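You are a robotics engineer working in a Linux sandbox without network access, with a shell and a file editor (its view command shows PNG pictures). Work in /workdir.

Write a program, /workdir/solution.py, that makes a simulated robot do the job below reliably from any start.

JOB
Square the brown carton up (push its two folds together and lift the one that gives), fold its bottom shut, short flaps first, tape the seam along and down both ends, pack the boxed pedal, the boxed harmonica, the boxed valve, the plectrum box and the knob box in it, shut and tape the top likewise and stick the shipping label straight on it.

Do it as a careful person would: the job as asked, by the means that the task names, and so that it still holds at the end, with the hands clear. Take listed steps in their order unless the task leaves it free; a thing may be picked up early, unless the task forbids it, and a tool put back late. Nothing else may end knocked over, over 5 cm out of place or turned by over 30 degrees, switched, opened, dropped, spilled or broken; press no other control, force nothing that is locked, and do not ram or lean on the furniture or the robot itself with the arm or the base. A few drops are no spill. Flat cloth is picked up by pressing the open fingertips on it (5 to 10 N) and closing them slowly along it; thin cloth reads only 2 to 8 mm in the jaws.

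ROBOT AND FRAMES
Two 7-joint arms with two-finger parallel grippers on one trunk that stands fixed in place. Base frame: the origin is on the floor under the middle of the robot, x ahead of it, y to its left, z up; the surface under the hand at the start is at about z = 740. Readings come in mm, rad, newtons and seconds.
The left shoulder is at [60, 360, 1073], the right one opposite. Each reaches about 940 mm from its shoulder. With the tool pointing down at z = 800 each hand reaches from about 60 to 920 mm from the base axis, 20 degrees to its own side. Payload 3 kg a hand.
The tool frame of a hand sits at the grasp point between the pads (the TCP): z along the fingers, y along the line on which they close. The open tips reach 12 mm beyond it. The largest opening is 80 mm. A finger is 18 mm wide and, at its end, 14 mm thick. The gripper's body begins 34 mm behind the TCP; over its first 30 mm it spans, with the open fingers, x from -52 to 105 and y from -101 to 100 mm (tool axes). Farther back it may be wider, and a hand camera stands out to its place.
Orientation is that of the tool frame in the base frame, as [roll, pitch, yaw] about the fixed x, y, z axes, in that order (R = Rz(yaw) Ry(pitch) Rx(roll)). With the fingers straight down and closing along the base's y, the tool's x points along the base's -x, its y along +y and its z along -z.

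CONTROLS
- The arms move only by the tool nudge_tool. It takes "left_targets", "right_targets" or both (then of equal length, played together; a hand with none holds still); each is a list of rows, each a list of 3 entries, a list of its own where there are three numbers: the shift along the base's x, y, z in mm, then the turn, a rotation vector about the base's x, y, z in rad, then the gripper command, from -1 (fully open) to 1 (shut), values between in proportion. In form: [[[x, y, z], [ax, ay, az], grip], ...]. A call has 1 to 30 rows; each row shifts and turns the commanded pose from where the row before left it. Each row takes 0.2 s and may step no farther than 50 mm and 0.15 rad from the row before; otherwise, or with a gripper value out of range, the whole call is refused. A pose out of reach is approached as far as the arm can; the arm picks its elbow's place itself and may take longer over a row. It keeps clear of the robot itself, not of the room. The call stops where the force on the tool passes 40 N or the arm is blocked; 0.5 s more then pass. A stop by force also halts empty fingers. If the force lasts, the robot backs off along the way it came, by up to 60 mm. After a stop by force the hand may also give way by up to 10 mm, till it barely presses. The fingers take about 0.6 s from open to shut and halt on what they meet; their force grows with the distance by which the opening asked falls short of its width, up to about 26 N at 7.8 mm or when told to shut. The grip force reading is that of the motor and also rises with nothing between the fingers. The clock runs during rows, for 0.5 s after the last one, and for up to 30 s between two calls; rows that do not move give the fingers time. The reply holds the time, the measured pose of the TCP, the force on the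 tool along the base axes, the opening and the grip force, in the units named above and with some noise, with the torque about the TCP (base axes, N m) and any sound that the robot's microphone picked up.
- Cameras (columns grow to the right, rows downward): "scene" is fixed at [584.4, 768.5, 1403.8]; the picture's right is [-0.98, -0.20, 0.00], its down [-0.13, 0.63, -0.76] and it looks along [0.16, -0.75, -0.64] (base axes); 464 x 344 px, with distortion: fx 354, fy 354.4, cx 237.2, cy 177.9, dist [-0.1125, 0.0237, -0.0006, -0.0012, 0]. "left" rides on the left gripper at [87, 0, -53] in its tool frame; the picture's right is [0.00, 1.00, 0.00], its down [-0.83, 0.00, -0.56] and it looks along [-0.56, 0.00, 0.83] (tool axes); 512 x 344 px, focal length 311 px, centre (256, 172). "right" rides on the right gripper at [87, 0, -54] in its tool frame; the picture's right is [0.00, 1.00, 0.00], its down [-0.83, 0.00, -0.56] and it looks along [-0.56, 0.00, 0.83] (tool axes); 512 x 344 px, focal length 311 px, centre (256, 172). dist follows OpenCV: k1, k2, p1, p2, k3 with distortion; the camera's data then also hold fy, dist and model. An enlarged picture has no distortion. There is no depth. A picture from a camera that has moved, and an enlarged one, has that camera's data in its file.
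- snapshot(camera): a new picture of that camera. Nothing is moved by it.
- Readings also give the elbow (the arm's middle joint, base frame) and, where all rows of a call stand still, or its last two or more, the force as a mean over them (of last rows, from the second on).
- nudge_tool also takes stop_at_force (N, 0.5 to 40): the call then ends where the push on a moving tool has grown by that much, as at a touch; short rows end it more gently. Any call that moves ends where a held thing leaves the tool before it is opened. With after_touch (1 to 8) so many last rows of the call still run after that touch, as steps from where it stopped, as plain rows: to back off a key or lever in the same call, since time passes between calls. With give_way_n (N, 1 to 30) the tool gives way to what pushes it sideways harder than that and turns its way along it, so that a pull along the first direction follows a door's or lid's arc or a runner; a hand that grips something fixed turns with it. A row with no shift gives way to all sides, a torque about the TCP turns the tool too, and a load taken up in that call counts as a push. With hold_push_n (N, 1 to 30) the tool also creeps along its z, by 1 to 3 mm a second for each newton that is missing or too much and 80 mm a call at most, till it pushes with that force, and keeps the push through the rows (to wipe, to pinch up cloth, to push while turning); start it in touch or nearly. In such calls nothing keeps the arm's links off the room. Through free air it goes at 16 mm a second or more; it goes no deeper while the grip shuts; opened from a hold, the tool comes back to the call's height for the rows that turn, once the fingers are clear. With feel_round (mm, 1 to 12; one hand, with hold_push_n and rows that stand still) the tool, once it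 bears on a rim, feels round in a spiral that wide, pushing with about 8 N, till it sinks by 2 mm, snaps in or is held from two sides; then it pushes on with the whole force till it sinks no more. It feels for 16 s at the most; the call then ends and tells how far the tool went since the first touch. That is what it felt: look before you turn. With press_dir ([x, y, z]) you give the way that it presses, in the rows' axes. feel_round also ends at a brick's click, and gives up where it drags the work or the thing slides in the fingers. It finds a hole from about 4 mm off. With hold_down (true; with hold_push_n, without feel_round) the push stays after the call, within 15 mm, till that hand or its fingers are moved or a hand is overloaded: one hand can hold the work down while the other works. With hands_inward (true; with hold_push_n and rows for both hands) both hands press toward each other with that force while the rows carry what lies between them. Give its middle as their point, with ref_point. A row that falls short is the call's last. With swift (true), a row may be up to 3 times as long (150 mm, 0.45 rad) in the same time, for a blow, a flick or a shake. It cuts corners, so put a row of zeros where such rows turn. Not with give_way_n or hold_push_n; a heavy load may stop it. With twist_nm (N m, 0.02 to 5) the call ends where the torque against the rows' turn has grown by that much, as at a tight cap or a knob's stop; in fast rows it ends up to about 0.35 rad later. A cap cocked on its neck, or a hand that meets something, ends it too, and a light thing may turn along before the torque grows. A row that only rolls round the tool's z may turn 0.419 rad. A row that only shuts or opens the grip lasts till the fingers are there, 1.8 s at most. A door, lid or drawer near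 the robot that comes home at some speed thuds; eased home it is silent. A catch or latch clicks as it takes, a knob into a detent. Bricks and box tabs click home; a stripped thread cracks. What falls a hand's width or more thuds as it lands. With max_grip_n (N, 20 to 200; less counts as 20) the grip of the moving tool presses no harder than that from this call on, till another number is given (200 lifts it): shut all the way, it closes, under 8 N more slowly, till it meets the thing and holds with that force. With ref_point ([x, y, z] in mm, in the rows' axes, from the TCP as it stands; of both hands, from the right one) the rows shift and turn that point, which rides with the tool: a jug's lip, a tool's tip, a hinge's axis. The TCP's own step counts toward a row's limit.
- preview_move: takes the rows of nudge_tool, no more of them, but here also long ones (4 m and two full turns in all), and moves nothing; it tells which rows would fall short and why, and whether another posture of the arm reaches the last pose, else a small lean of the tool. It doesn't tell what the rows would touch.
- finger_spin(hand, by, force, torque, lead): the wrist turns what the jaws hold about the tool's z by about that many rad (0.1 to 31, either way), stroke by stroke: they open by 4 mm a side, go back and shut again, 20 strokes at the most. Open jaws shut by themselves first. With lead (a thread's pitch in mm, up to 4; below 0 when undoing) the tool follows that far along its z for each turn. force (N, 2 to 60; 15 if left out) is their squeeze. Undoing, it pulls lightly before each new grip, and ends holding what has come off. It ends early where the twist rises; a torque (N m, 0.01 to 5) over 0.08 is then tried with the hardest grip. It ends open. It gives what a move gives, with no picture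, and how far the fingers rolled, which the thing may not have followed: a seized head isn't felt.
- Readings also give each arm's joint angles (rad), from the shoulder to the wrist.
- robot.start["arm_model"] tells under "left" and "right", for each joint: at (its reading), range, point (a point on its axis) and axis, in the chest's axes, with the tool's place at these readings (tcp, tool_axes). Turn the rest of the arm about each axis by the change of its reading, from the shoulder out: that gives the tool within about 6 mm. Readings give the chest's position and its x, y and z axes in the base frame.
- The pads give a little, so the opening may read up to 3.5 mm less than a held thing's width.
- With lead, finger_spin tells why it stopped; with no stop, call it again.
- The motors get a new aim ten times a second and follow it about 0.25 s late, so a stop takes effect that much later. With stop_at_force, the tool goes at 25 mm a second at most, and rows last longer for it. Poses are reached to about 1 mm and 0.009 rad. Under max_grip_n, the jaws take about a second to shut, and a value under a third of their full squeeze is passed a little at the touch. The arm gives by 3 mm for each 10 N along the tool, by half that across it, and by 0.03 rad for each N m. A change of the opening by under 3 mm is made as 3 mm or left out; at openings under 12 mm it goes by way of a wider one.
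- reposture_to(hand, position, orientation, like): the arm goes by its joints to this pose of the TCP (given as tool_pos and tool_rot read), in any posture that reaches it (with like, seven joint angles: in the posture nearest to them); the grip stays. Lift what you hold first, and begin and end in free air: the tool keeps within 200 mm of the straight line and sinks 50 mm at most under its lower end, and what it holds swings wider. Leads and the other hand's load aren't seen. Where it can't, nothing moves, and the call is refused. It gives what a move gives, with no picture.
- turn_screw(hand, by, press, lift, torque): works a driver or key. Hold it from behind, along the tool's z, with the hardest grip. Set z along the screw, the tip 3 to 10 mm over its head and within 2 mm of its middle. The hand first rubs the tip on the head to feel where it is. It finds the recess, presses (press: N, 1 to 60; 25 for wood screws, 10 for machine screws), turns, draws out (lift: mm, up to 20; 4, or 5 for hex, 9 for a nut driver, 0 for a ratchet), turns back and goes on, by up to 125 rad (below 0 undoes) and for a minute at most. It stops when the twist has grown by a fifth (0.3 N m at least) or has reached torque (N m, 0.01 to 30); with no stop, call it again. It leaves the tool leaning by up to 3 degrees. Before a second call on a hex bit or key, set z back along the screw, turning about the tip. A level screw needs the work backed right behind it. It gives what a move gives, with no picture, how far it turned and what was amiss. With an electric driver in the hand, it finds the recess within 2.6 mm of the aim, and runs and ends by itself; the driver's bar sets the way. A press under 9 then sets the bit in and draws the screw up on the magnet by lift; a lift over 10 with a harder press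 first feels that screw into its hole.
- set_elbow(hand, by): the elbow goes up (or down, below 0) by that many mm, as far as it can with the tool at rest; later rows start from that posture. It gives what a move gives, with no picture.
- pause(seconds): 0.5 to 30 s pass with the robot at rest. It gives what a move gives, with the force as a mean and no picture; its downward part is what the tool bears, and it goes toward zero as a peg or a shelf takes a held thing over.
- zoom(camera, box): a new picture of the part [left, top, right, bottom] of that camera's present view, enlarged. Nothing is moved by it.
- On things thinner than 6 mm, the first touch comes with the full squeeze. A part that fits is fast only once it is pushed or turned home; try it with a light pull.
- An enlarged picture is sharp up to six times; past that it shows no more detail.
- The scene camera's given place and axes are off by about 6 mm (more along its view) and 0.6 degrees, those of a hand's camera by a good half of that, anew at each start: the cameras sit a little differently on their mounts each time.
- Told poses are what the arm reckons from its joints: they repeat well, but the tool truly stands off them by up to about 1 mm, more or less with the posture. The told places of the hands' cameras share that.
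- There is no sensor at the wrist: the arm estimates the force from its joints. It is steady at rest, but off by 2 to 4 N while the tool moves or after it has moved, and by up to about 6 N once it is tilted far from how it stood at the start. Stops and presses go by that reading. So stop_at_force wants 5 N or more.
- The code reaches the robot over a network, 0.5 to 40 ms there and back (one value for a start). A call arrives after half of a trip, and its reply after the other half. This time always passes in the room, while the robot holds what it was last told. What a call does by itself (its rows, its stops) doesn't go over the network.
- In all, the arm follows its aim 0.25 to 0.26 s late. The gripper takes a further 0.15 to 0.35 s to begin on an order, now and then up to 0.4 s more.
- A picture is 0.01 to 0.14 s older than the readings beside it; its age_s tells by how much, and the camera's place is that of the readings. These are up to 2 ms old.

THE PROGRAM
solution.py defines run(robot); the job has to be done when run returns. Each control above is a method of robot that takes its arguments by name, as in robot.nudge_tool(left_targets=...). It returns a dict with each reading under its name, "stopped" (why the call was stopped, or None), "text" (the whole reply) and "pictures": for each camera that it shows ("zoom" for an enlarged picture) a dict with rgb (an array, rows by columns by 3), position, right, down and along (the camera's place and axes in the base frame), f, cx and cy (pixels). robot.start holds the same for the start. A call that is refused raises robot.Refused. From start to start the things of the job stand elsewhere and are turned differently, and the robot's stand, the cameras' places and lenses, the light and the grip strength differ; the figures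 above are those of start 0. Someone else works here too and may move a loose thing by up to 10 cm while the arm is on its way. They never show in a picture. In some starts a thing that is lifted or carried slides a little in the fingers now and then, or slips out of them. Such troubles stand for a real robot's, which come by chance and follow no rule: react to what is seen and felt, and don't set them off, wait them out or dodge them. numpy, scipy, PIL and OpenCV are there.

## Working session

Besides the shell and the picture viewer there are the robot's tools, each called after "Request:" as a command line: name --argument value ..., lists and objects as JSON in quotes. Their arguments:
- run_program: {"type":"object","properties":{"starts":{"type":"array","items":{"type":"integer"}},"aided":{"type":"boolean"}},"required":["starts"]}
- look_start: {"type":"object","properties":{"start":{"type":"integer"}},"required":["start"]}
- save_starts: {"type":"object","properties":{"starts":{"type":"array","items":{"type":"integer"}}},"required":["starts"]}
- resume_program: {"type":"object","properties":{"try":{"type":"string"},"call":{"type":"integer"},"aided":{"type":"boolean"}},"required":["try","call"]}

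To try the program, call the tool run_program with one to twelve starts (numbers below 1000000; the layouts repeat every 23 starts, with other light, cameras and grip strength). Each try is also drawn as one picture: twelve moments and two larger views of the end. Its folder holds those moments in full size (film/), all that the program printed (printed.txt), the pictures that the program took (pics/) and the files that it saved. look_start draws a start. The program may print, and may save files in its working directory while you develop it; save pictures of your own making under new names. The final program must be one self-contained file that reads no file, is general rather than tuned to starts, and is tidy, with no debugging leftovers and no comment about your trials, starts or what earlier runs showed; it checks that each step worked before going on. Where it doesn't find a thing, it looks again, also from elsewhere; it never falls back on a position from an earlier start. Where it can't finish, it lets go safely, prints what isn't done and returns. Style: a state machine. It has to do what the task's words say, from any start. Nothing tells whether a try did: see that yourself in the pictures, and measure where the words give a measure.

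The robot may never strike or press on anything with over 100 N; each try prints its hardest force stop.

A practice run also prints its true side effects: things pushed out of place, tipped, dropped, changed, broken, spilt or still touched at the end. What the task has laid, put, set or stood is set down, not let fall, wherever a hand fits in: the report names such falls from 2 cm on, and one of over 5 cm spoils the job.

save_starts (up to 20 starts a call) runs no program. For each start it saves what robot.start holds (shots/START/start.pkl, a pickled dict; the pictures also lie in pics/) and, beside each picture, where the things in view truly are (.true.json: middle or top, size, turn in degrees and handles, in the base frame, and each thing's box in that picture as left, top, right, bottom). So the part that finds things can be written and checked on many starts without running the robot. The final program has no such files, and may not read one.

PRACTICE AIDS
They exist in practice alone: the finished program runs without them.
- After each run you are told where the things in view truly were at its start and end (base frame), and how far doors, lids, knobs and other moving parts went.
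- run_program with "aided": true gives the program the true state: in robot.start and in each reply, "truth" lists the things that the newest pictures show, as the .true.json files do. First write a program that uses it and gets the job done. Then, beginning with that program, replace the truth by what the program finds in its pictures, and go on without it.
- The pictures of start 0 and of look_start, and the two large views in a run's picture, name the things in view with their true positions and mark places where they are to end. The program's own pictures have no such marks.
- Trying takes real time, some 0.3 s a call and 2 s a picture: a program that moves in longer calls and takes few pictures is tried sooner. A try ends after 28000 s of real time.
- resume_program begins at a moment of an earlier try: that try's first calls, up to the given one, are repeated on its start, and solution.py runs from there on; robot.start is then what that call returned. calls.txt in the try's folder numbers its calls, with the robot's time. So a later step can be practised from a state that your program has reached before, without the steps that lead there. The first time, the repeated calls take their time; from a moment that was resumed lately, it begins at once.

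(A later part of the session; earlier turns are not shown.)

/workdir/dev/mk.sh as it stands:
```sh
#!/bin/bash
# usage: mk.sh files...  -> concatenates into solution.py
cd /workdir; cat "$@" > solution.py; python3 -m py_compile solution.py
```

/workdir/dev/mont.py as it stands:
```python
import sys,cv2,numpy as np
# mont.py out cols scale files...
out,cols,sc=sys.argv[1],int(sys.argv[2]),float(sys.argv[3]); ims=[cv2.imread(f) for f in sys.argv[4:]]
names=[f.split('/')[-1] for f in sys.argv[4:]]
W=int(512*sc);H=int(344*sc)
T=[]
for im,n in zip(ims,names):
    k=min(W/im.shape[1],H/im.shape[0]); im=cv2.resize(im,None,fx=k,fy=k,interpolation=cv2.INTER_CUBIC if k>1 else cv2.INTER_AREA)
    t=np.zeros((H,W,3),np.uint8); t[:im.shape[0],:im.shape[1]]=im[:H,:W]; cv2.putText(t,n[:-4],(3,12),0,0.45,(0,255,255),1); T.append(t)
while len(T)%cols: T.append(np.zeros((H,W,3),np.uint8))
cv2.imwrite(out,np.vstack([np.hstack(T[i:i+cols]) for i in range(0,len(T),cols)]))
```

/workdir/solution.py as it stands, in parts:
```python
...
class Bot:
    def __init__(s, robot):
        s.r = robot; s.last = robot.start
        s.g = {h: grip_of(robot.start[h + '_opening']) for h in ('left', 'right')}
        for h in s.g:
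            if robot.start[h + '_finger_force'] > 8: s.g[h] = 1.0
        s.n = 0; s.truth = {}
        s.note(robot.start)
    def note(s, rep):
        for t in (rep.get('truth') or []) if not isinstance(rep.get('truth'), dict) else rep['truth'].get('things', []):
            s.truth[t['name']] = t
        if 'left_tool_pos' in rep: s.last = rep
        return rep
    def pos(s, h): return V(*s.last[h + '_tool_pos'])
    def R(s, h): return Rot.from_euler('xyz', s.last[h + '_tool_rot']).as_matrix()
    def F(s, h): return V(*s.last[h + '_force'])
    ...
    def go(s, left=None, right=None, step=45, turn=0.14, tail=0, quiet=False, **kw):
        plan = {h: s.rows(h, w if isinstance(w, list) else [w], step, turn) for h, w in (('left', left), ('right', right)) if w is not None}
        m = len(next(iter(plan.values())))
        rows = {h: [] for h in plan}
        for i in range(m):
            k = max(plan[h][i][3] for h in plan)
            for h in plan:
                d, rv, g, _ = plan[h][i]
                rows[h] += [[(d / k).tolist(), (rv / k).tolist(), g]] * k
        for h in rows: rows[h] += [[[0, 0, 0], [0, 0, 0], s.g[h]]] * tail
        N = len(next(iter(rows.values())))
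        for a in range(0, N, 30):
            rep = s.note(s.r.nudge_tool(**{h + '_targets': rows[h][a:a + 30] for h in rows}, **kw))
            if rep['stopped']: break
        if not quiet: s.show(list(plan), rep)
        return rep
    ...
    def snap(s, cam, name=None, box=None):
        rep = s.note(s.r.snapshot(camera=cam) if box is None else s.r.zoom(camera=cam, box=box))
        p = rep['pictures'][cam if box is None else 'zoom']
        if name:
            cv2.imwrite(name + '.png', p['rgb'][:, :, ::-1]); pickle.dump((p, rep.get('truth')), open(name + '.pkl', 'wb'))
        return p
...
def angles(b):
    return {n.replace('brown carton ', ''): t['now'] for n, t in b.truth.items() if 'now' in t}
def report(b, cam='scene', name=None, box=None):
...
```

```bash
cd /workdir
cat > dev/lib1.py <<'EOF'
import math, pickle, time
import numpy as np, cv2
from scipy.spatial.transform import Rotation as Rot
np.set_printoptions(precision=1, suppress=True, linewidth=200)
DOWN = np.diag([-1., 1., -1.])
X, Y, Z = np.eye(3)
HANDS = ('left', 'right')
def V(*a): return np.array(a, float)
def unit(v):
    v = np.asarray(v, float); return v / np.linalg.norm(v)
def rot(axis, deg): return Rot.from_rotvec(unit(axis) * math.radians(deg)).as_matrix()
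def sind(a): return math.sin(math.radians(a))
def cosd(a): return math.cos(math.radians(a))
def frame(z, y=None, x=None):
    z = unit(z)
    if y is not None:
        x = unit(np.cross(y, z)); y = np.cross(z, x)
    else:
        y = unit(np.cross(z, x)); x = np.cross(y, z)
    return np.column_stack([x, y, z])
def grip_of(mm): return float(np.clip(1 - mm / 40., -1, 1))
class Bot:
    def __init__(s, robot):
        s.r = robot; s.last = robot.start; s.calls = 0
        s.g = {h: 1.0 if robot.start[h + '_finger_force'] > 8 else grip_of(robot.start[h + '_opening']) for h in HANDS}
        s.truth = {}; s.note(robot.start); s.cmd = {}
        for h in HANDS: s.sync(h)
    def sync(s, h): s.cmd[h] = (s.pos(h), s.R(h))
    def note(s, rep):
        for t in rep.get('truth') or []: s.truth[t['name']] = t
        if 'left_tool_pos' in rep: s.last = rep
        return rep
    def pos(s, h): return V(*s.last[h + '_tool_pos'])
    def R(s, h): return Rot.from_euler('xyz', s.last[h + '_tool_rot']).as_matrix()
    def F(s, h): return V(*s.last[h + '_force'])
    def at(s, h): return s.cmd[h][0].copy()
    def legs(s, h, wps, step, turn):
        p, R = s.cmd[h]; out = []
        for w in wps:
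            q = p if w[0] is None else V(*w[0]); Q = R if len(w) < 2 or w[1] is None else w[1]
            if len(w) > 2 and w[2] is not None: s.g[h] = grip_of(w[2])
            rv = Rot.from_matrix(Q @ R.T).as_rotvec()
            k = max(1, math.ceil(np.linalg.norm(q - p) / step), math.ceil(np.linalg.norm(rv) / turn))
            out.append((q - p, rv, s.g[h], k)); p, R = q, Q
        s.cmd[h] = (p, R)
        return out
    def go(s, left=None, right=None, step=45, turn=0.14, tail=0, say=False, **kw):
        plan = {h: s.legs(h, w if isinstance(w, list) else [w], step, turn) for h, w in (('left', left), ('right', right)) if w is not None}
        rows = {h: [] for h in plan}
        for i in range(len(next(iter(plan.values())))):
            k = max(plan[h][i][3] for h in plan)
            for h in plan:
                d, rv, g, _ = plan[h][i]
                rows[h] += [[(d / k).tolist(), (rv / k).tolist(), g]] * k
        for h in rows: rows[h] += [[[0, 0, 0], [0, 0, 0], s.g[h]]] * tail
        for a in range(0, len(next(iter(rows.values()))), 30):
            rep = s.note(s.r.nudge_tool(**{h + '_targets': rows[h][a:a + 30] for h in rows}, **kw))
            if rep['stopped']:
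                for h in plan: s.sync(h)
                break
        if 'hold_push_n' in kw or 'give_way_n' in kw:
            for h in plan: s.sync(h)
        off = max(np.linalg.norm(s.pos(h) - s.at(h)) for h in plan)
        if say or off > 8 or (rep['stopped'] and 'as was asked' not in rep['stopped']): s.show(list(plan), rep)
        return rep
    def by(s, h, d, **kw): return s.go(**{h: (s.at(h) + d,)}, **kw)
    def grip(s, h, mm, **kw): return s.go(**{h: (None, None, mm)}, **kw)
    def show(s, hs, rep=None):
        rep = rep or s.last
        print('t%.0f' % rep['time_s'], *['%s p%s e%.0f F%s o%.1f' % (h[0], s.pos(h).round(), np.linalg.norm(s.pos(h) - s.at(h)), s.F(h).round(), rep[h + '_opening']) for h in hs], (rep['stopped'] or '')[:90], *[l for l in rep['text'].split('\n') if l.split(':')[0] not in rep][:2])
    def snap(s, cam, name=None, box=None):
        rep = s.note(s.r.snapshot(camera=cam) if box is None else s.r.zoom(camera=cam, box=box))
        p = rep['pictures'][cam if box is None else 'zoom']
        if name:
            cv2.imwrite(name + '.png', p['rgb'][:, :, ::-1]); pickle.dump((p, rep.get('truth')), open(name + '.pkl', 'wb'))
        return p
def cam_pose(eye, target, up_hint):
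    a = unit(V(*target) - V(*eye)); r = unit(np.cross(up_hint, a)); d = np.cross(a, r)
    C = np.column_stack([r, d, a]); T = np.column_stack([[0, 1, 0], [-.826, 0, -.5636], [-.5636, 0, .826]])
    R = Rot.from_matrix(C @ T.T).as_matrix()
    return V(*eye) - R @ V(87, 0, -53.5), R
def angles(b):
    return {n.replace('brown carton ', ''): t['now'] for n, t in b.truth.items() if 'now' in t}
def report(b, name=None, cam='scene', box=(110, 70, 330, 250)):
    b.truth = {}
    b.snap(cam, name, list(box) if box and cam == 'scene' else None); c = b.truth.get('brown carton')
    print('>', name, 't%.0f' % b.last['time_s'], c and ([int(v) for v in c['centre']], c['yaw'], c['tilt']), ' '.join('%s=%.0f' % (''.join(w[0] for w in k.split()[:2]), v) for k, v in sorted(angles(b).items()) if abs(v) > .5))
EOF
cat > dev/e6.py <<'EOF'
def run(robot):
    b = Bot(robot)
    c = b.truth['brown carton']; o = V(c['centre'][0], c['centre'][1], 740)
    Q = rot(Z, c['yaw'] + 90); A, B = Q @ Y, Q @ X
    P = lambda a, bb, z: o + a * A + bb * B + z * Z
    RL = rot(B, -8) @ frame(-Z, x=A)
    RR = rot(A, -15) @ frame(-Z, x=-A)
    b.go(left=(P(127, 0, 120), RL, 40), right=(P(-277, -20, 120), RR, 0))
    b.go(left=(P(127, 0, 15),), right=(P(-277, -20, 17),), step=25)
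    b.go(left=(P(117 - 12, 0, 15),), right=(P(-269 + 14, -20, 17),), step=2.5, say=True)
    def arc(t, pre=0): return P(-269 + pre + 150 * (1 - cosd(t)), -20, 17 + 150 * (sind(t) - .035))
    b.go(right=(arc(10, 14),), step=2)
    ts = (15, 20, 25, 30, 40, 50, 60); pre = (10, 6, 3, 1, 0, 0, 0)
    b.go(right=[(arc(t, k),) for t, k in zip(ts, pre)], left=[(P(118 - k, 0, 15),) for k in pre], step=8, say=True)
    report(b, 's60')
    b.go(right=[(arc(t, k),) for t, k in ((50, 0), (40, 0), (30, -3), (20, -10))], step=10)
    b.go(left=(P(135, 0, 150),))
    report(b, 'rel')
    RP = rot(A, -60) @ frame(-Z, x=-B)
    b.go(left=[(P(60, -200, 150), frame(-Z, x=-B), 0), (P(-40, -170, 80), RP), (P(-40, -150, 30),), (P(-40, -118, 24),)], say=True)
    b.by('left', -20 * Z, step=3, stop_at_force=6, say=True)
    b.by('left', -5 * Z, step=3, say=True)
    for ts in (range(30, 91, 10), (100, 110, 120)):
        b.go(right=[(arc(t),) for t in ts], step=10, say=True); report(b, 'o%d' % ts[-1])
    b.go(right=[(arc(t),) for t in (110, 100, 90, 80, 70)], step=10); b.by('right', -30 * A + 60 * Z)
    report(b, 'rel120'); robot.pause(seconds=10); report(b, 'later')
EOF
dev/mk.sh dev/lib1.py dev/e6.py
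```

```text
(no output)
```

Request:
run_program --starts '[0]' --aided true

```text
start 0: the program ran to its end; ended at 49 s after 21 calls; force stops 0; side effects: order carton front bottom is still touched; picture: runs/010_start0/film.png
truly, at the start (base frame, mm): brown carton middle [740.0, 44.0, 742.0], turned -88.0 degrees; boxed pedal middle [875.0, 295.0, 764.0], turned -90.0 degrees; brown carton inside top [695.0, 42.0, 818.0], turned -88.0 degrees; boxed harmonica middle [795.0, 295.0, 757.0], turned -90.0 degrees; boxed valve middle [725.0, 295.0, 759.0], turned -90.0 degrees; plectrum box middle [655.0, 337.0, 756.0], turned -90.0 degrees; knob box middle [655.0, 253.0, 758.0], turned -90.0 degrees; shipping label middle [774.0, -450.0, 815.0], turned -90.0 degrees; brown carton back bottom flap middle [657.0, -109.0, 751.0], turned to 0.0 degrees (shut 90.0, open 0.0); red tape gun middle [770.0, -290.0, 769.0], turned 0.0 degrees; brown carton back wall middle [745.0, -106.0, 751.0], turned to 178.0 degrees (shut 90.0, open 0.0); brown carton back top flap middle [834.0, -103.0, 751.0], turned to 0.0 degrees (shut 90.0, open 0.0); brown carton left bottom flap middle [654.0, 76.0, 748.0], turned to 0.0 degrees (shut 90.0, open 0.0); goods board middle [765.0, 295.0, 744.0], turned -90.0 degrees; brown carton front bottom flap middle [651.0, 40.0, 742.0], turned to 0.0 degrees (shut 90.0, open 0.0); label feeder middle [800.0, -450.0, 777.0], turned -90.0 degrees
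truly, at the end (base frame, mm): brown carton middle [738.0, 49.0, 742.0], turned -87.0 degrees; boxed pedal middle [875.0, 295.0, 764.0], turned -90.0 degrees; brown carton inside top [694.0, 46.0, 818.0], turned -87.0 degrees; boxed harmonica middle [795.0, 295.0, 757.0], turned -90.0 degrees; boxed valve middle [725.0, 295.0, 759.0], turned -90.0 degrees; plectrum box middle [655.0, 337.0, 756.0], turned -90.0 degrees; knob box middle [655.0, 253.0, 758.0], turned -90.0 degrees; shipping label middle [774.0, -450.0, 815.0], turned -90.0 degrees; brown carton front bottom flap middle [649.0, 43.0, 742.0], turned to -0.0 degrees (shut 90.0, open 0.0); brown carton back bottom flap middle [654.0, -39.0, 871.0], turned to 0.0 degrees (shut 90.0, open 0.0); brown carton right bottom flap middle [662.0, -109.0, 805.0], turned to -0.0 degrees (shut 90.0, open 0.0); brown carton left bottom flap middle [649.0, 114.0, 807.0], turned to 0.0 degrees (shut 90.0, open 0.0); brown carton back wall middle [743.0, -34.0, 871.0], turned to 123.4 degrees (shut 90.0, open 0.0); brown carton right wall middle [747.0, -104.0, 805.0], turned to 56.6 degrees (shut 90.0, open 0.0); brown carton left wall middle [734.0, 119.0, 807.0], turned to 56.6 degrees (shut 90.0, open 0.0); brown carton back top flap middle [832.0, -29.0, 871.0], turned to 0.0 degrees (shut 90.0, open 0.0)
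truly, parts that move: brown carton back bottom flap turns from 90 (shut) to 0 (open) degrees: 0 at the start, 0 to 0 on the way, 0 at the end; brown carton back wall turns from 90 (shut) to 0 (open) degrees: 178 at the start, 59.6 to 178 on the way, 123.4 at the end; brown carton back top flap turns from 90 (shut) to 0 (open) degrees: 0 at the start, 0 to 0 on the way, 0 at the end; brown carton left bottom flap turns from 90 (shut) to 0 (open) degrees: 0 at the start, 0 to 0 on the way, 0 at the end; brown carton front bottom flap turns from 90 (shut) to 0 (open) degrees: 0 at the start, -0.1 to 0 on the way, -0 at the end; brown carton left wall turns from 90 (shut) to 0 (open) degrees: 2 at the start, 2 to 120.4 on the way, 56.6 at the end; brown carton left top flap turns from 90 (shut) to 0 (open) degrees: 0 at the start, 0 to 0 on the way, 0 at the end; brown carton front top flap turns from 90 (shut) to 0 (open) degrees: 0 at the start, 0 to 0.1 on the way, 0.1 at the end
t7 l p[739. 162. 755.] e14 F[-0. 23.  4.] o40.0 r p[ 731. -226.  757.] e15 F[ -2. -25.  -0.] o0.0 
t10 r p[ 730. -224.  777.] e15 F[  1. -24.  -2.] o0.0 
t14 l p[736. 164. 754.] e3 F[ 1.  4. -1.] o40.0 r p[ 728. -154.  881.] e4 F[-1. -6. -3.] o0.0 
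> s60 t14 ([741, 41, 742], -88.0, 0) bw=119 lw=61
> rel t19 ([740, 40, 742], -88.0, 0) bw=161 lw=19
t24 l p[624.  -0. 763.] e1 F[-0. -0. -3.] o0.0 
t25 l p[625.  -0. 757.] e0 F[-0.  0.  0.] o0.0 stopped in row 4 (left hand): the force on the tool changed by as much as was asked; the c
t26 l p[624.  -2. 757.] e5 F[ 2. -0. 10.] o0.0 
t31 r p[724. -76. 908.] e6 F[-4. -4.  6.] o0.0 
> o90 t31 ([738, 49, 742], -87.0, 0) bw=92 lw=88
t33 r p[719.   4. 888.] e8 F[-6.  1.  9.] o0.0 
> o120 t33 ([738, 49, 742], -87.0, 0) bw=60
> rel120 t38 ([738, 49, 742], -87.0, 0) bw=123 lw=57 rw=57
> later t38 ([738, 49, 742], -87.0, 0) bw=123 lw=57 rw=57
```

```bash
cd /workdir; cat > dev/e7.py <<'EOF'
def run(robot):
    b = Bot(robot)
    o = V(738, 47, 740)
    Q = rot(Z, 3); A, B = Q @ Y, Q @ X
    P = lambda a, bb, z: o + a * A + bb * B + z * Z
    def arc(t, pre=0): return P(-269 + pre + 150 * (1 - cosd(t)), -10, 17 + 150 * (sind(t) - .035))
    def cycle(top, wait, name):
        b.go(right=[(arc(50, -20) + 40 * Z,), (arc(50, -10),)])
        b.go(right=[(arc(t),) for t in range(60, top + 1, 10)], step=20, say=True)
        if wait: robot.pause(seconds=wait)
        b.go(right=[(arc(t),) for t in range(top - 10, 59, -10)], step=20); b.by('right', -30 * A + 60 * Z)
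        report(b, name)
    cycle(120, 0, 'again')
    cycle(120, 20, 'dwell')
    RR = rot(B, 50) @ frame(-Z, x=-A)
    def arc2(t, r=140, d=7):
        return P(-110, -10, 3.5) + r * (-cosd(t) * A + sind(t) * Z) + (d + 8) * (-sind(t) * A - cosd(t) * Z)
    for top in (140, 160):
        b.go(right=[(arc2(45) - 30 * A + 60 * Z, frame(-Z, x=-A)), (arc2(45),)])
        b.go(right=[(arc2(t), rot(B, max(0, (t - 80)) * .5) @ frame(-Z, x=-A)) for t in range(60, top + 1, 10)], step=20, say=True)
        report(b, 'top%d' % top)
        b.go(right=[(arc2(t), rot(B, max(0, (t - 80)) * .5) @ frame(-Z, x=-A)) for t in range(top - 10, 59, -10)], step=20); b.by('right', -30 * A + 60 * Z)
        report(b, 'rel%d' % top)
EOF
dev/mk.sh dev/lib1.py dev/e7.py
```

```text
(no output)
```

Request:
resume_program --try "runs/010_start0" --call 21 --aided true

```text
start 0: the program ran to its end; ended at 108 s after 23 calls; force stops 1, the hardest at 40 N; side effects: order carton front bottom is still touched; picture: runs/011_start0/film.png
truly, at the start (base frame, mm): brown carton middle [740.0, 44.0, 742.0], turned -88.0 degrees; boxed pedal middle [875.0, 295.0, 764.0], turned -90.0 degrees; brown carton inside top [695.0, 42.0, 818.0], turned -88.0 degrees; boxed harmonica middle [795.0, 295.0, 757.0], turned -90.0 degrees; boxed valve middle [725.0, 295.0, 759.0], turned -90.0 degrees; plectrum box middle [655.0, 337.0, 756.0], turned -90.0 degrees; knob box middle [655.0, 253.0, 758.0], turned -90.0 degrees; shipping label middle [774.0, -450.0, 815.0], turned -90.0 degrees; brown carton back bottom flap middle [657.0, -109.0, 751.0], turned to 0.0 degrees (shut 90.0, open 0.0); red tape gun middle [770.0, -290.0, 769.0], turned 0.0 degrees; brown carton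 back wall middle [745.0, -106.0, 751.0], turned to 178.0 degrees (shut 90.0, open 0.0); brown carton back top flap middle [834.0, -103.0, 751.0], turned to 0.0 degrees (shut 90.0, open 0.0); brown carton left bottom flap middle [654.0, 76.0, 748.0], turned to 0.0 degrees (shut 90.0, open 0.0); goods board middle [765.0, 295.0, 744.0], turned -90.0 degrees; brown carton front bottom flap middle [651.0, 40.0, 742.0], turned to 0.0 degrees (shut 90.0, open 0.0); label feeder middle [800.0, -450.0, 777.0], turned -90.0 degrees
truly, at the end (base frame, mm): brown carton middle [743.0, 72.0, 742.0], turned -83.0 degrees; boxed pedal middle [875.0, 295.0, 764.0], turned -90.0 degrees; brown carton inside top [699.0, 67.0, 818.0], turned -83.0 degrees; boxed harmonica middle [795.0, 295.0, 757.0], turned -90.0 degrees; boxed valve middle [725.0, 295.0, 759.0], turned -90.0 degrees; plectrum box middle [655.0, 337.0, 756.0], turned -90.0 degrees; knob box middle [655.0, 253.0, 758.0], turned -90.0 degrees; shipping label middle [774.0, -450.0, 815.0], turned -90.0 degrees; brown carton front bottom flap middle [655.0, 62.0, 742.0], turned to -0.0 degrees (shut 90.0, open 0.0); brown carton right bottom flap middle [672.0, -51.0, 818.0], turned to -0.0 degrees (shut 90.0, open 0.0); brown carton right wall middle [757.0, -41.0, 819.0], turned to 88.0 degrees (shut 90.0, open 0.0); brown carton back bottom flap middle [655.0, 57.0, 895.0], turned to 0.0 degrees (shut 90.0, open 0.0); brown carton left bottom flap middle [646.0, 171.0, 819.0], turned to -0.0 degrees (shut 90.0, open 0.0); red tape gun middle [770.0, -290.0, 769.0], turned 0.0 degrees; brown carton back wall middle [744.0, 67.0, 895.0], turned to 92.0 degrees (shut 90.0, open 0.0); brown carton right top flap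 middle [841.0, -31.0, 818.0], turned to -0.0 degrees (shut 90.0, open 0.0)
truly, parts that move: brown carton back bottom flap turns from 90 (shut) to 0 (open) degrees: 0 at the start, 0 to 0 on the way, 0 at the end; brown carton back wall turns from 90 (shut) to 0 (open) degrees: 178 at the start, 45 to 178 on the way, 92 at the end; brown carton back top flap turns from 90 (shut) to 0 (open) degrees: 0 at the start, 0 to 0 on the way, 0 at the end; brown carton left bottom flap turns from 90 (shut) to 0 (open) degrees: 0 at the start, 0 to 0 on the way, -0 at the end; brown carton front bottom flap turns from 90 (shut) to 0 (open) degrees: 0 at the start, -0.1 to 0 on the way, -0 at the end; brown carton left wall turns from 90 (shut) to 0 (open) degrees: 2 at the start, 2 to 135 on the way, 88 at the end; brown carton left top flap turns from 90 (shut) to 0 (open) degrees: 0 at the start, 0 to 0 on the way, -0 at the end; brown carton front top flap turns from 90 (shut) to 0 (open) degrees: 0 at the start, 0 to 0.1 on the way, 0.1 at the end
t53 r p[731.   2. 881.] e1 F[-0. -2. -2.] o0.0 
> again t57 ([738, 49, 742], -87.0, 0) bw=119 lw=61 rw=61
t61 r p[731.   2. 881.] e1 F[-2. -4. -1.] o0.0 
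> dwell t86 ([738, 49, 742], -87.0, 0) bw=106 lw=74 rw=74
t91 r p[733.  30. 854.] e10 F[ -2. -12.  13.] o0.0 
> top140 t91 ([740, 57, 742], -85.0, 0) bw=45 lw=135
> rel140 t96 ([740, 57, 742], -85.0, 0) bw=97 lw=83
t102 r p[736.  41. 850.] e0 F[-1. -3.  3.] o0.0 stopped in row 21 (right hand): the force on the tool passed its limit at 40 N (the readin
> top160 t102 ([743, 71, 742], -83.0, 0) bw=45 lw=135
> rel160 t108 ([743, 72, 742], -83.0, 0) bw=92 lw=88
```

```bash
cd /workdir
cat > dev/e8.py <<'EOF'
ROLLER = V(-183, -37, 2)
def gunpose(p, alpha):
    R = rot(Y, alpha - 90) @ frame(Y, x=Z)
    return V(*p) - R @ ROLLER, R
def see(b, name, target, half=70):
    p = b.cam; d = V(*target) - p['position']; u = p['cx'] + p['f'] * (d @ p['right']) / (d @ p['along']); v = p['cy'] + p['f'] * (d @ p['down']) / (d @ p['along'])
    u = np.clip(u, half, 512 - half); v = np.clip(v, half * .67, 344 - half * .67)
    b.truth = {}; b.snap('left', name, [int(u - half), int(v - half * .67), int(u + half), int(v + half * .67)])
    g = b.truth.get('red tape gun'); R = b.R('right')
    print(name, 'F', b.F('right'), 'T', b.last['right_wrist_torque'], 'o', b.last['right_opening'], g and (R.T @ (V(*g['centre']) - b.pos('right'))), [n for n in b.truth if 'tape' in n and 'gun' not in n])
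def run(robot):
    b = Bot(robot)
    b.go(right=[((735, -304, 860), DOWN, 50), ((735, -304, 770),)], left=cam_pose((860, -40, 900), (830, -290, 770), -Z), step=30)
    b.cam = b.snap('left')
    b.grip('right', 0, tail=4); see(b, 'g0', (830, -290, 770), 200)
    b.by('right', 120 * Z, step=15); see(b, 'g1', (830, -290, 850), 200)
    b.go(right=gunpose((830, -290, 800), 90), step=30, say=True); see(b, 'g2', (830, -290, 820), 150)
    print(b.last['right_joint angles'])
    b.go(right=gunpose((830, -290, 760), 90), step=30)
    b.by('right', -20 * Z, step=3, stop_at_force=6, say=True)
    b.by('right', -2 * Z, tail=2); see(b, 'g3', (830, -290, 760))
    for i, d in enumerate((15, 25, 60)):
        b.by('right', -d * X, step=5); see(b, 'g%d' % (4 + i), (800, -290, 760), 120)
    b.by('right', 30 * Z, step=5); see(b, 'g7', (770, -290, 760), 120)
EOF
dev/mk.sh dev/lib1.py dev/e8.py
```

```text
(no output)
```

Request:
run_program --starts '[0]' --aided true

```text
start 0: the program ran to its end; ended at 22 s after 20 calls; force stops 0; side effects: none; picture: runs/012_start0/film.png
truly, at the start (base frame, mm): brown carton middle [740.0, 44.0, 742.0], turned -88.0 degrees; boxed pedal middle [875.0, 295.0, 764.0], turned -90.0 degrees; brown carton inside top [695.0, 42.0, 818.0], turned -88.0 degrees; boxed harmonica middle [795.0, 295.0, 757.0], turned -90.0 degrees; boxed valve middle [725.0, 295.0, 759.0], turned -90.0 degrees; plectrum box middle [655.0, 337.0, 756.0], turned -90.0 degrees; knob box middle [655.0, 253.0, 758.0], turned -90.0 degrees; shipping label middle [774.0, -450.0, 815.0], turned -90.0 degrees; brown carton back bottom flap middle [657.0, -109.0, 751.0], turned to 0.0 degrees (shut 90.0, open 0.0); red tape gun middle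 [770.0, -290.0, 769.0], turned 0.0 degrees; brown carton back wall middle [745.0, -106.0, 751.0], turned to 178.0 degrees (shut 90.0, open 0.0); brown carton back top flap middle [834.0, -103.0, 751.0], turned to 0.0 degrees (shut 90.0, open 0.0); brown carton left bottom flap middle [654.0, 76.0, 748.0], turned to 0.0 degrees (shut 90.0, open 0.0); goods board middle [765.0, 295.0, 744.0], turned -90.0 degrees; brown carton front bottom flap middle [651.0, 40.0, 742.0], turned to 0.0 degrees (shut 90.0, open 0.0); label feeder middle [800.0, -450.0, 777.0], turned -90.0 degrees
truly, at the end (base frame, mm): brown carton middle [740.0, 44.0, 742.0], turned -88.0 degrees; boxed pedal middle [875.0, 295.0, 764.0], turned -90.0 degrees; brown carton inside top [695.0, 42.0, 818.0], turned -88.0 degrees; boxed harmonica middle [795.0, 295.0, 757.0], turned -90.0 degrees; boxed valve middle [725.0, 295.0, 759.0], turned -90.0 degrees; plectrum box middle [655.0, 337.0, 756.0], turned -90.0 degrees; knob box middle [655.0, 253.0, 758.0], turned -90.0 degrees; shipping label middle [774.0, -450.0, 815.0], turned -90.0 degrees; brown carton left wall middle [739.0, 79.0, 748.0], turned to 2.0 degrees (shut 90.0, open 0.0); brown carton front top flap middle [829.0, 47.0, 742.0], turned to 0.0 degrees (shut 90.0, open 0.0); brown carton back wall middle [745.0, -106.0, 751.0], turned to 178.0 degrees (shut 90.0, open 0.0); brown carton left top flap middle [824.0, 82.0, 748.0], turned to 0.0 degrees (shut 90.0, open 0.0); brown carton front bottom flap middle [651.0, 40.0, 742.0], turned to 0.0 degrees (shut 90.0, open 0.0); brown carton back top flap middle [834.0, -103.0, 751.0], turned to 0.0 degrees (shut 90.0, open 0.0); brown carton left bottom flap middle [654.0, 76.0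, 748.0], turned to 0.0 degrees (shut 90.0, open 0.0); brown carton right wall middle [747.0, -141.0, 744.0], turned to 2.0 degrees (shut 90.0, open 0.0)
truly, parts that move: brown carton back bottom flap turns from 90 (shut) to 0 (open) degrees: 0 at the start, 0 to 0 on the way, 0 at the end; brown carton back wall turns from 90 (shut) to 0 (open) degrees: 178 at the start, 178 to 178 on the way, 178 at the end; brown carton back top flap turns from 90 (shut) to 0 (open) degrees: 0 at the start, 0 to 0 on the way, 0 at the end; brown carton left bottom flap turns from 90 (shut) to 0 (open) degrees: 0 at the start, 0 to 0 on the way, 0 at the end; brown carton front bottom flap turns from 90 (shut) to 0 (open) degrees: 0 at the start, 0 to 0 on the way, 0 at the end; brown carton left wall turns from 90 (shut) to 0 (open) degrees: 2 at the start, 2 to 2 on the way, 2 at the end; brown carton front top flap turns from 90 (shut) to 0 (open) degrees: 0 at the start, 0 to 0 on the way, 0 at the end; brown carton left top flap turns from 90 (shut) to 0 (open) degrees: 0 at the start, 0 to 0 on the way, 0 at the end
t4 l p[757.  -3. 864.] e145 F[2. 0. 2.] o80.0 r p[ 718. -286.  895.] e127 F[-1.  0. -2.] o50.0 
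t6 r p[ 718. -286.  894.] e127 F[-0. -0. -2.] o0.0 
g0 F [-0.5 -0.1 -1.8] T [-0.08, 0.07, 0.25] o 0.0 [-51.8  -4.4 125.2] []
t8 r p[ 718. -286. 1014.] e127 F[-2. -2. -3.] o0.0 
g1 F [-2.2 -1.6 -2.7] T [0.18, -0.12, -0.09] o 0.0 None []
t10 r p[ 774. -280. 1054.] e117 F[-3. -0. -2.] o0.0 
g2 F [-3.  -0.2 -1.8] T [-0.15, 0.04, -0.13] o 0.0 None []
[-0.131, 1.101, 0.19, 0.459, 0.49, 1.948, 0.642]
t12 r p[ 774. -280. 1014.] e118 F[-1. -1. -2.] o0.0 
t13 r p[ 774. -280.  994.] e118 F[-2. -1. -0.] o0.0 
t14 r p[ 774. -280.  992.] e117 F[-2. -1.  0.] o0.0 
g3 F [-1.9 -0.7  0.1] T [-0.22, -0.01, 0.22] o 0.0 None []
t16 r p[ 760. -280.  992.] e117 F[-1. -1. -3.] o0.0 
g4 F [-1.  -1.3 -3.2] T [0.04, 0.12, 0.08] o 0.0 None []
t17 r p[ 734. -280.  992.] e117 F[ 0. -1. -2.] o0.0 
g5 F [ 0.1 -0.7 -2. ] T [0.08, 0.24, 0.3] o 0.0 None []
t20 r p[ 675. -280.  992.] e117 F[-1. -1. -0.] o0.0 
g6 F [-1.1 -0.7 -0.1] T [-0.06, -0.07, -0.05] o 0.0 None []
t22 r p[ 674. -280. 1022.] e117 F[-1. -0. -2.] o0.0 
g7 F [-1.3 -0.2 -1.9] T [-0.13, 0.19, 0.01] o 0.0 None []
```

```bash
cd /workdir/runs/012_start0; python3 ../../dev/mont.py /workdir/tmp/a.png 3 0.9 g[1-7].png film/09*.png film/11*.png
```

```text
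(no output)
```

View /workdir/tmp/a.png

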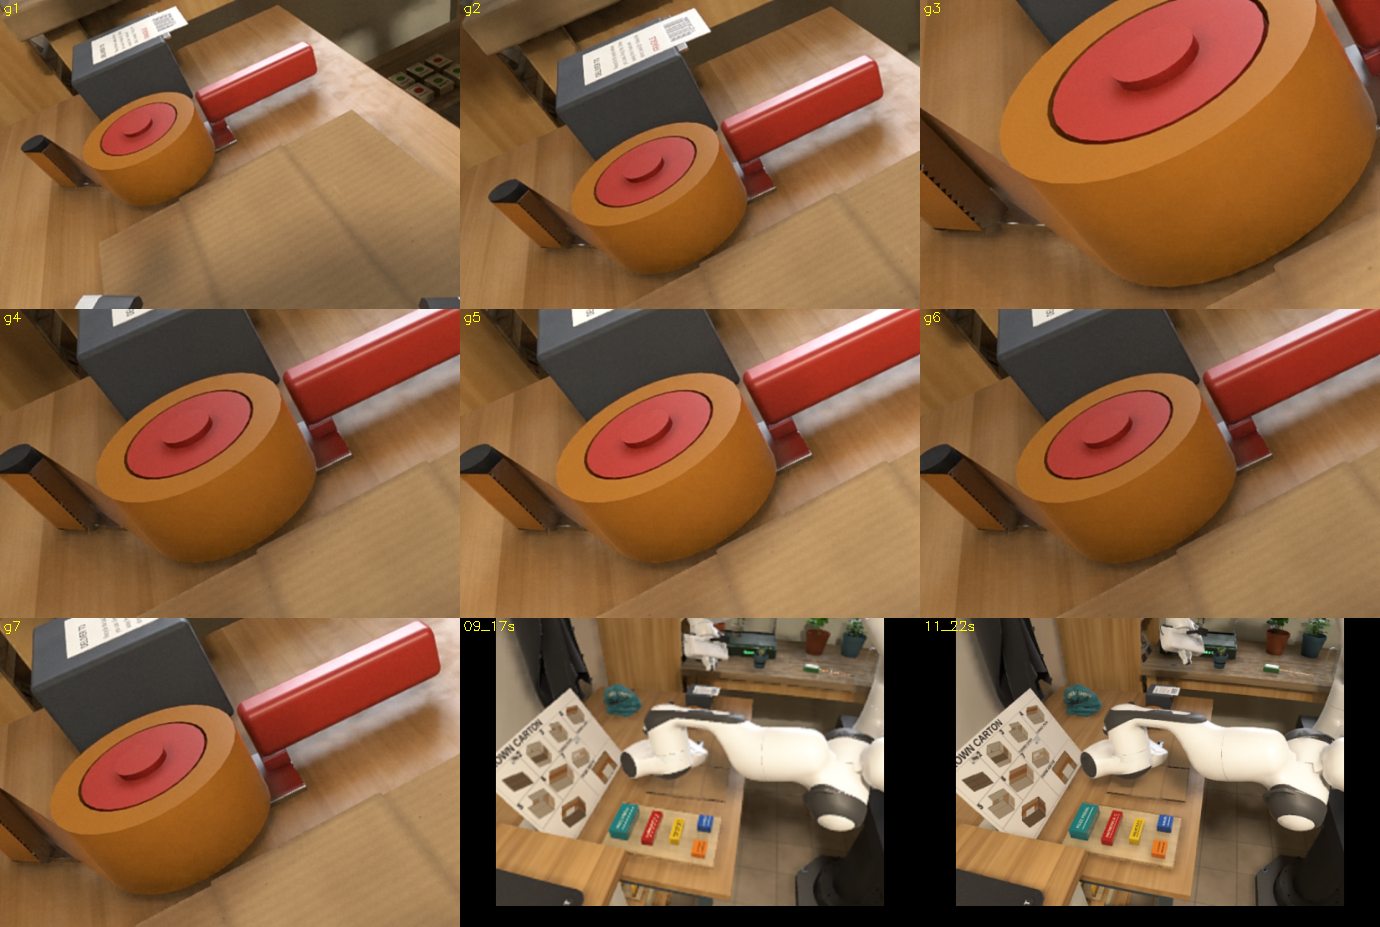

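```bash
cd /workdir; python3 - <<'EOF'
s=open('dev/lib1.py').read()
s=s.replace("""        for i in range(len(next(iter(plan.values())))):
""","""        m = max(len(v) for v in plan.values())
        for h in plan: plan[h] += [(np.zeros(3), np.zeros(3), s.g[h], 1)] * (m - len(plan[h]))
        for i in range(m):
""")
open('dev/lib1.py','w').write(s)
s=open('dev/e8.py').read()
s=s.replace("cam_pose((860, -40, 900), (830, -290, 770), -Z)","cam_pose((700, 0, 880), (740, -290, 800), -Z)").replace("(830, -290, 800), 90","(770, -290, 800), 90").replace("(830, -290, 760)","(770, -290, 760)").replace("(830, -290, 820)","(770, -290, 820)").replace("(800, -290, 760)","(740, -290, 760)").replace("'g7', (770","'g7', (720")
open('dev/e8.py','w').write(s)
EOF
dev/mk.sh dev/lib1.py dev/e8.py
```

```text
(no output)
```

Request:
run_program --starts '[0]' --aided true

```text
start 0: the program ran to its end; ended at 23 s after 20 calls; force stops 0; side effects: none; picture: runs/013_start0/film.png
truly, at the start (base frame, mm): brown carton middle [740.0, 44.0, 742.0], turned -88.0 degrees; boxed pedal middle [875.0, 295.0, 764.0], turned -90.0 degrees; brown carton inside top [695.0, 42.0, 818.0], turned -88.0 degrees; boxed harmonica middle [795.0, 295.0, 757.0], turned -90.0 degrees; boxed valve middle [725.0, 295.0, 759.0], turned -90.0 degrees; plectrum box middle [655.0, 337.0, 756.0], turned -90.0 degrees; knob box middle [655.0, 253.0, 758.0], turned -90.0 degrees; shipping label middle [774.0, -450.0, 815.0], turned -90.0 degrees; brown carton back bottom flap middle [657.0, -109.0, 751.0], turned to 0.0 degrees (shut 90.0, open 0.0); red tape gun middle [770.0, -290.0, 769.0], turned 0.0 degrees; brown carton back wall middle [745.0, -106.0, 751.0], turned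 to 178.0 degrees (shut 90.0, open 0.0); brown carton back top flap middle [834.0, -103.0, 751.0], turned to 0.0 degrees (shut 90.0, open 0.0); brown carton left bottom flap middle [654.0, 76.0, 748.0], turned to 0.0 degrees (shut 90.0, open 0.0); goods board middle [765.0, 295.0, 744.0], turned -90.0 degrees; brown carton front bottom flap middle [651.0, 40.0, 742.0], turned to 0.0 degrees (shut 90.0, open 0.0); label feeder middle [800.0, -450.0, 777.0], turned -90.0 degrees
truly, at the end (base frame, mm): boxed pedal middle [875.0, 295.0, 764.0], turned -90.0 degrees; brown carton inside top [695.0, 42.0, 818.0], turned -88.0 degrees; boxed harmonica middle [795.0, 295.0, 757.0], turned -90.0 degrees; boxed valve middle [725.0, 295.0, 759.0], turned -90.0 degrees; plectrum box middle [655.0, 337.0, 756.0], turned -90.0 degrees; knob box middle [653.0, 254.0, 758.0], turned -93.0 degrees; shipping label middle [774.0, -450.0, 815.0], turned -90.0 degrees; brown carton back bottom flap middle [657.0, -109.0, 751.0], turned to 0.0 degrees (shut 90.0, open 0.0); brown carton front bottom flap middle [651.0, 40.0, 742.0], turned to 0.0 degrees (shut 90.0, open 0.0); brown carton back wall middle [745.0, -106.0, 751.0], turned to 178.0 degrees (shut 90.0, open 0.0); brown carton left bottom flap middle [654.0, 76.0, 748.0], turned to 0.0 degrees (shut 90.0, open 0.0); brown carton left wall middle [739.0, 79.0, 748.0], turned to 2.0 degrees (shut 90.0, open 0.0); brown carton back top flap middle [834.0, -103.0, 751.0], turned to 0.0 degrees (shut 90.0, open 0.0); brown carton front top flap middle [829.0, 47.0, 742.0], turned to 0.0 degrees (shut 90.0, open 0.0); brown carton left top flap middle [824.0, 82.0, 748.0], turned to 0.0 degrees (shut 90.0, open 0.0); red tape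 gun middle [770.0, -290.0, 769.0], turned 0.0 degrees
truly, parts that move: brown carton back bottom flap turns from 90 (shut) to 0 (open) degrees: 0 at the start, 0 to 0 on the way, 0 at the end; brown carton back wall turns from 90 (shut) to 0 (open) degrees: 178 at the start, 178 to 178 on the way, 178 at the end; brown carton back top flap turns from 90 (shut) to 0 (open) degrees: 0 at the start, 0 to 0 on the way, 0 at the end; brown carton left bottom flap turns from 90 (shut) to 0 (open) degrees: 0 at the start, 0 to 0 on the way, 0 at the end; brown carton front bottom flap turns from 90 (shut) to 0 (open) degrees: 0 at the start, 0 to 0 on the way, 0 at the end; brown carton left wall turns from 90 (shut) to 0 (open) degrees: 2 at the start, 2 to 2 on the way, 2 at the end; brown carton front top flap turns from 90 (shut) to 0 (open) degrees: 0 at the start, 0 to 0 on the way, 0 at the end; brown carton left top flap turns from 90 (shut) to 0 (open) degrees: 0 at the start, 0 to 0 on the way, 0 at the end
t4 l p[685. -33. 836.] e0 F[2. 1. 1.] o80.0 r p[ 726. -293.  880.] e0 F[ 0.  0. -4.] o50.0 stopped in row 17 (left hand): the arm was blocked (hand on something outside); the comman
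g0 F [ 1.2 -0.2 -1.7] T [-0.12, 0.26, 0.17] o 0.0 [-44.6   3.  111.4] []
g1 F [-0.5 -0.6 -1.6] T [0.05, 0.08, 0.16] o 0.0 None []
t12 r p[ 806. -293.  984.] e2 F[-2. -1. -3.] o0.0 
g2 F [-2.2 -0.9 -3.2] T [0.09, 0.17, 0.03] o 0.0 None []
[-0.408, 1.08, 0.37, 1.08, 1.18, 1.6, 1.044]
t14 r p[ 806. -293.  923.] e1 F[-3.  0. -2.] o0.0 
g3 F [-3.2 -0.3 -3.2] T [0.09, 0.15, -0.08] o 0.0 [-152.   -36.7    3.4] []
g4 F [-1.9  0.4 -2.6] T [0.03, -0.02, 0.08] o 0.0 [-151.6  -21.     3.5] []
g5 F [-2.1 -0.4 -2. ] T [0.08, -0.2, 0.05] o 0.0 [-152.     3.9    2.7] []
g6 F [-0.9 -0.2 -3.2] T [0.06, -0.04, 0.16] o 0.0 [-152.7   63.5    3.6] []
g7 F [-2.7 -0.2 -4.9] T [0.21, 0.03, -0.06] o 0.0 None []
```

```bash
cd /workdir/runs/013_start0; python3 ../../dev/mont.py /workdir/tmp/a.png 3 0.9 g[1-7].png film/09*.png film/11*.png
```

```text
(no output)
```

View /workdir/tmp/a.png

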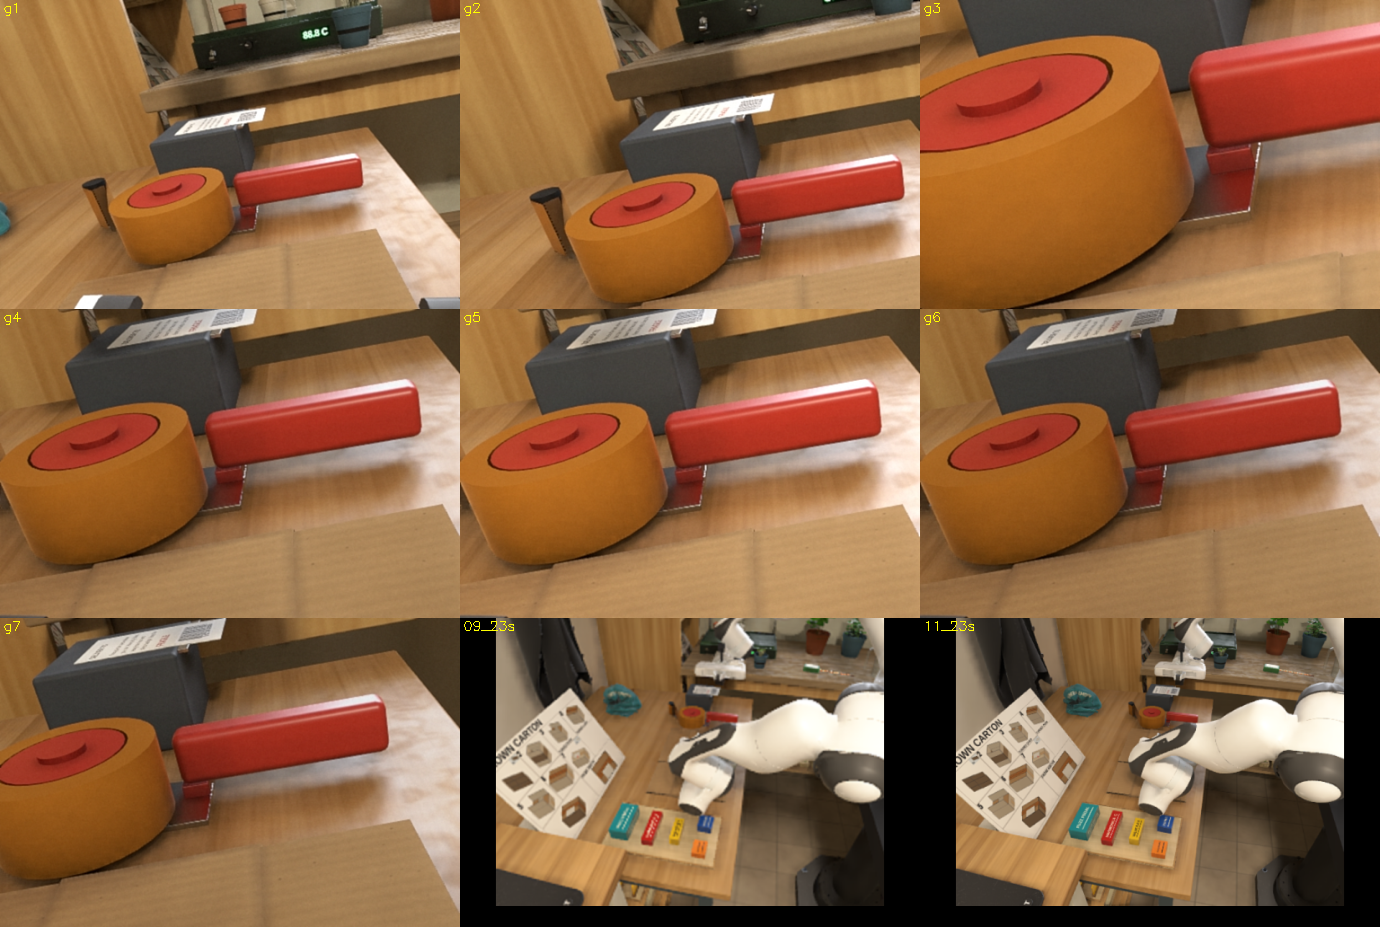

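```bash
cd /workdir; python3 - <<'EOF'
s=open('dev/lib1.py').read()
s=s.replace("""s.show(list(plan), rep)
        return rep""","""s.show(list(plan), rep)
        if rep['stopped'] and 'as was asked' not in rep['stopped'] and s.strict: raise RuntimeError(rep['stopped'])
        return rep""").replace("s.calls = 0","s.calls = 0; s.strict = True")
s=s.replace("cv2.imwrite(name + '.png', p['rgb'][:, :, ::-1])","cv2.imwrite(name + '.png', upright(p)[:, :, ::-1])")
s+='''def upright(p):
    k = int(np.argmax([-p['down'][2], p['right'][2], p['down'][2], -p['right'][2]]))
    return np.ascontiguousarray(np.rot90(p['rgb'], k))
'''
open('dev/lib1.py','w').write(s)
s=open('dev/e8.py').read()
s=s.replace("cam_pose((700, 0, 880), (740, -290, 800), -Z)","cam_pose((640, -20, 900), (750, -290, 800), X)")
open('dev/e8.py','w').write(s)
EOF
dev/mk.sh dev/lib1.py dev/e8.py
```

```text
(no output)
```

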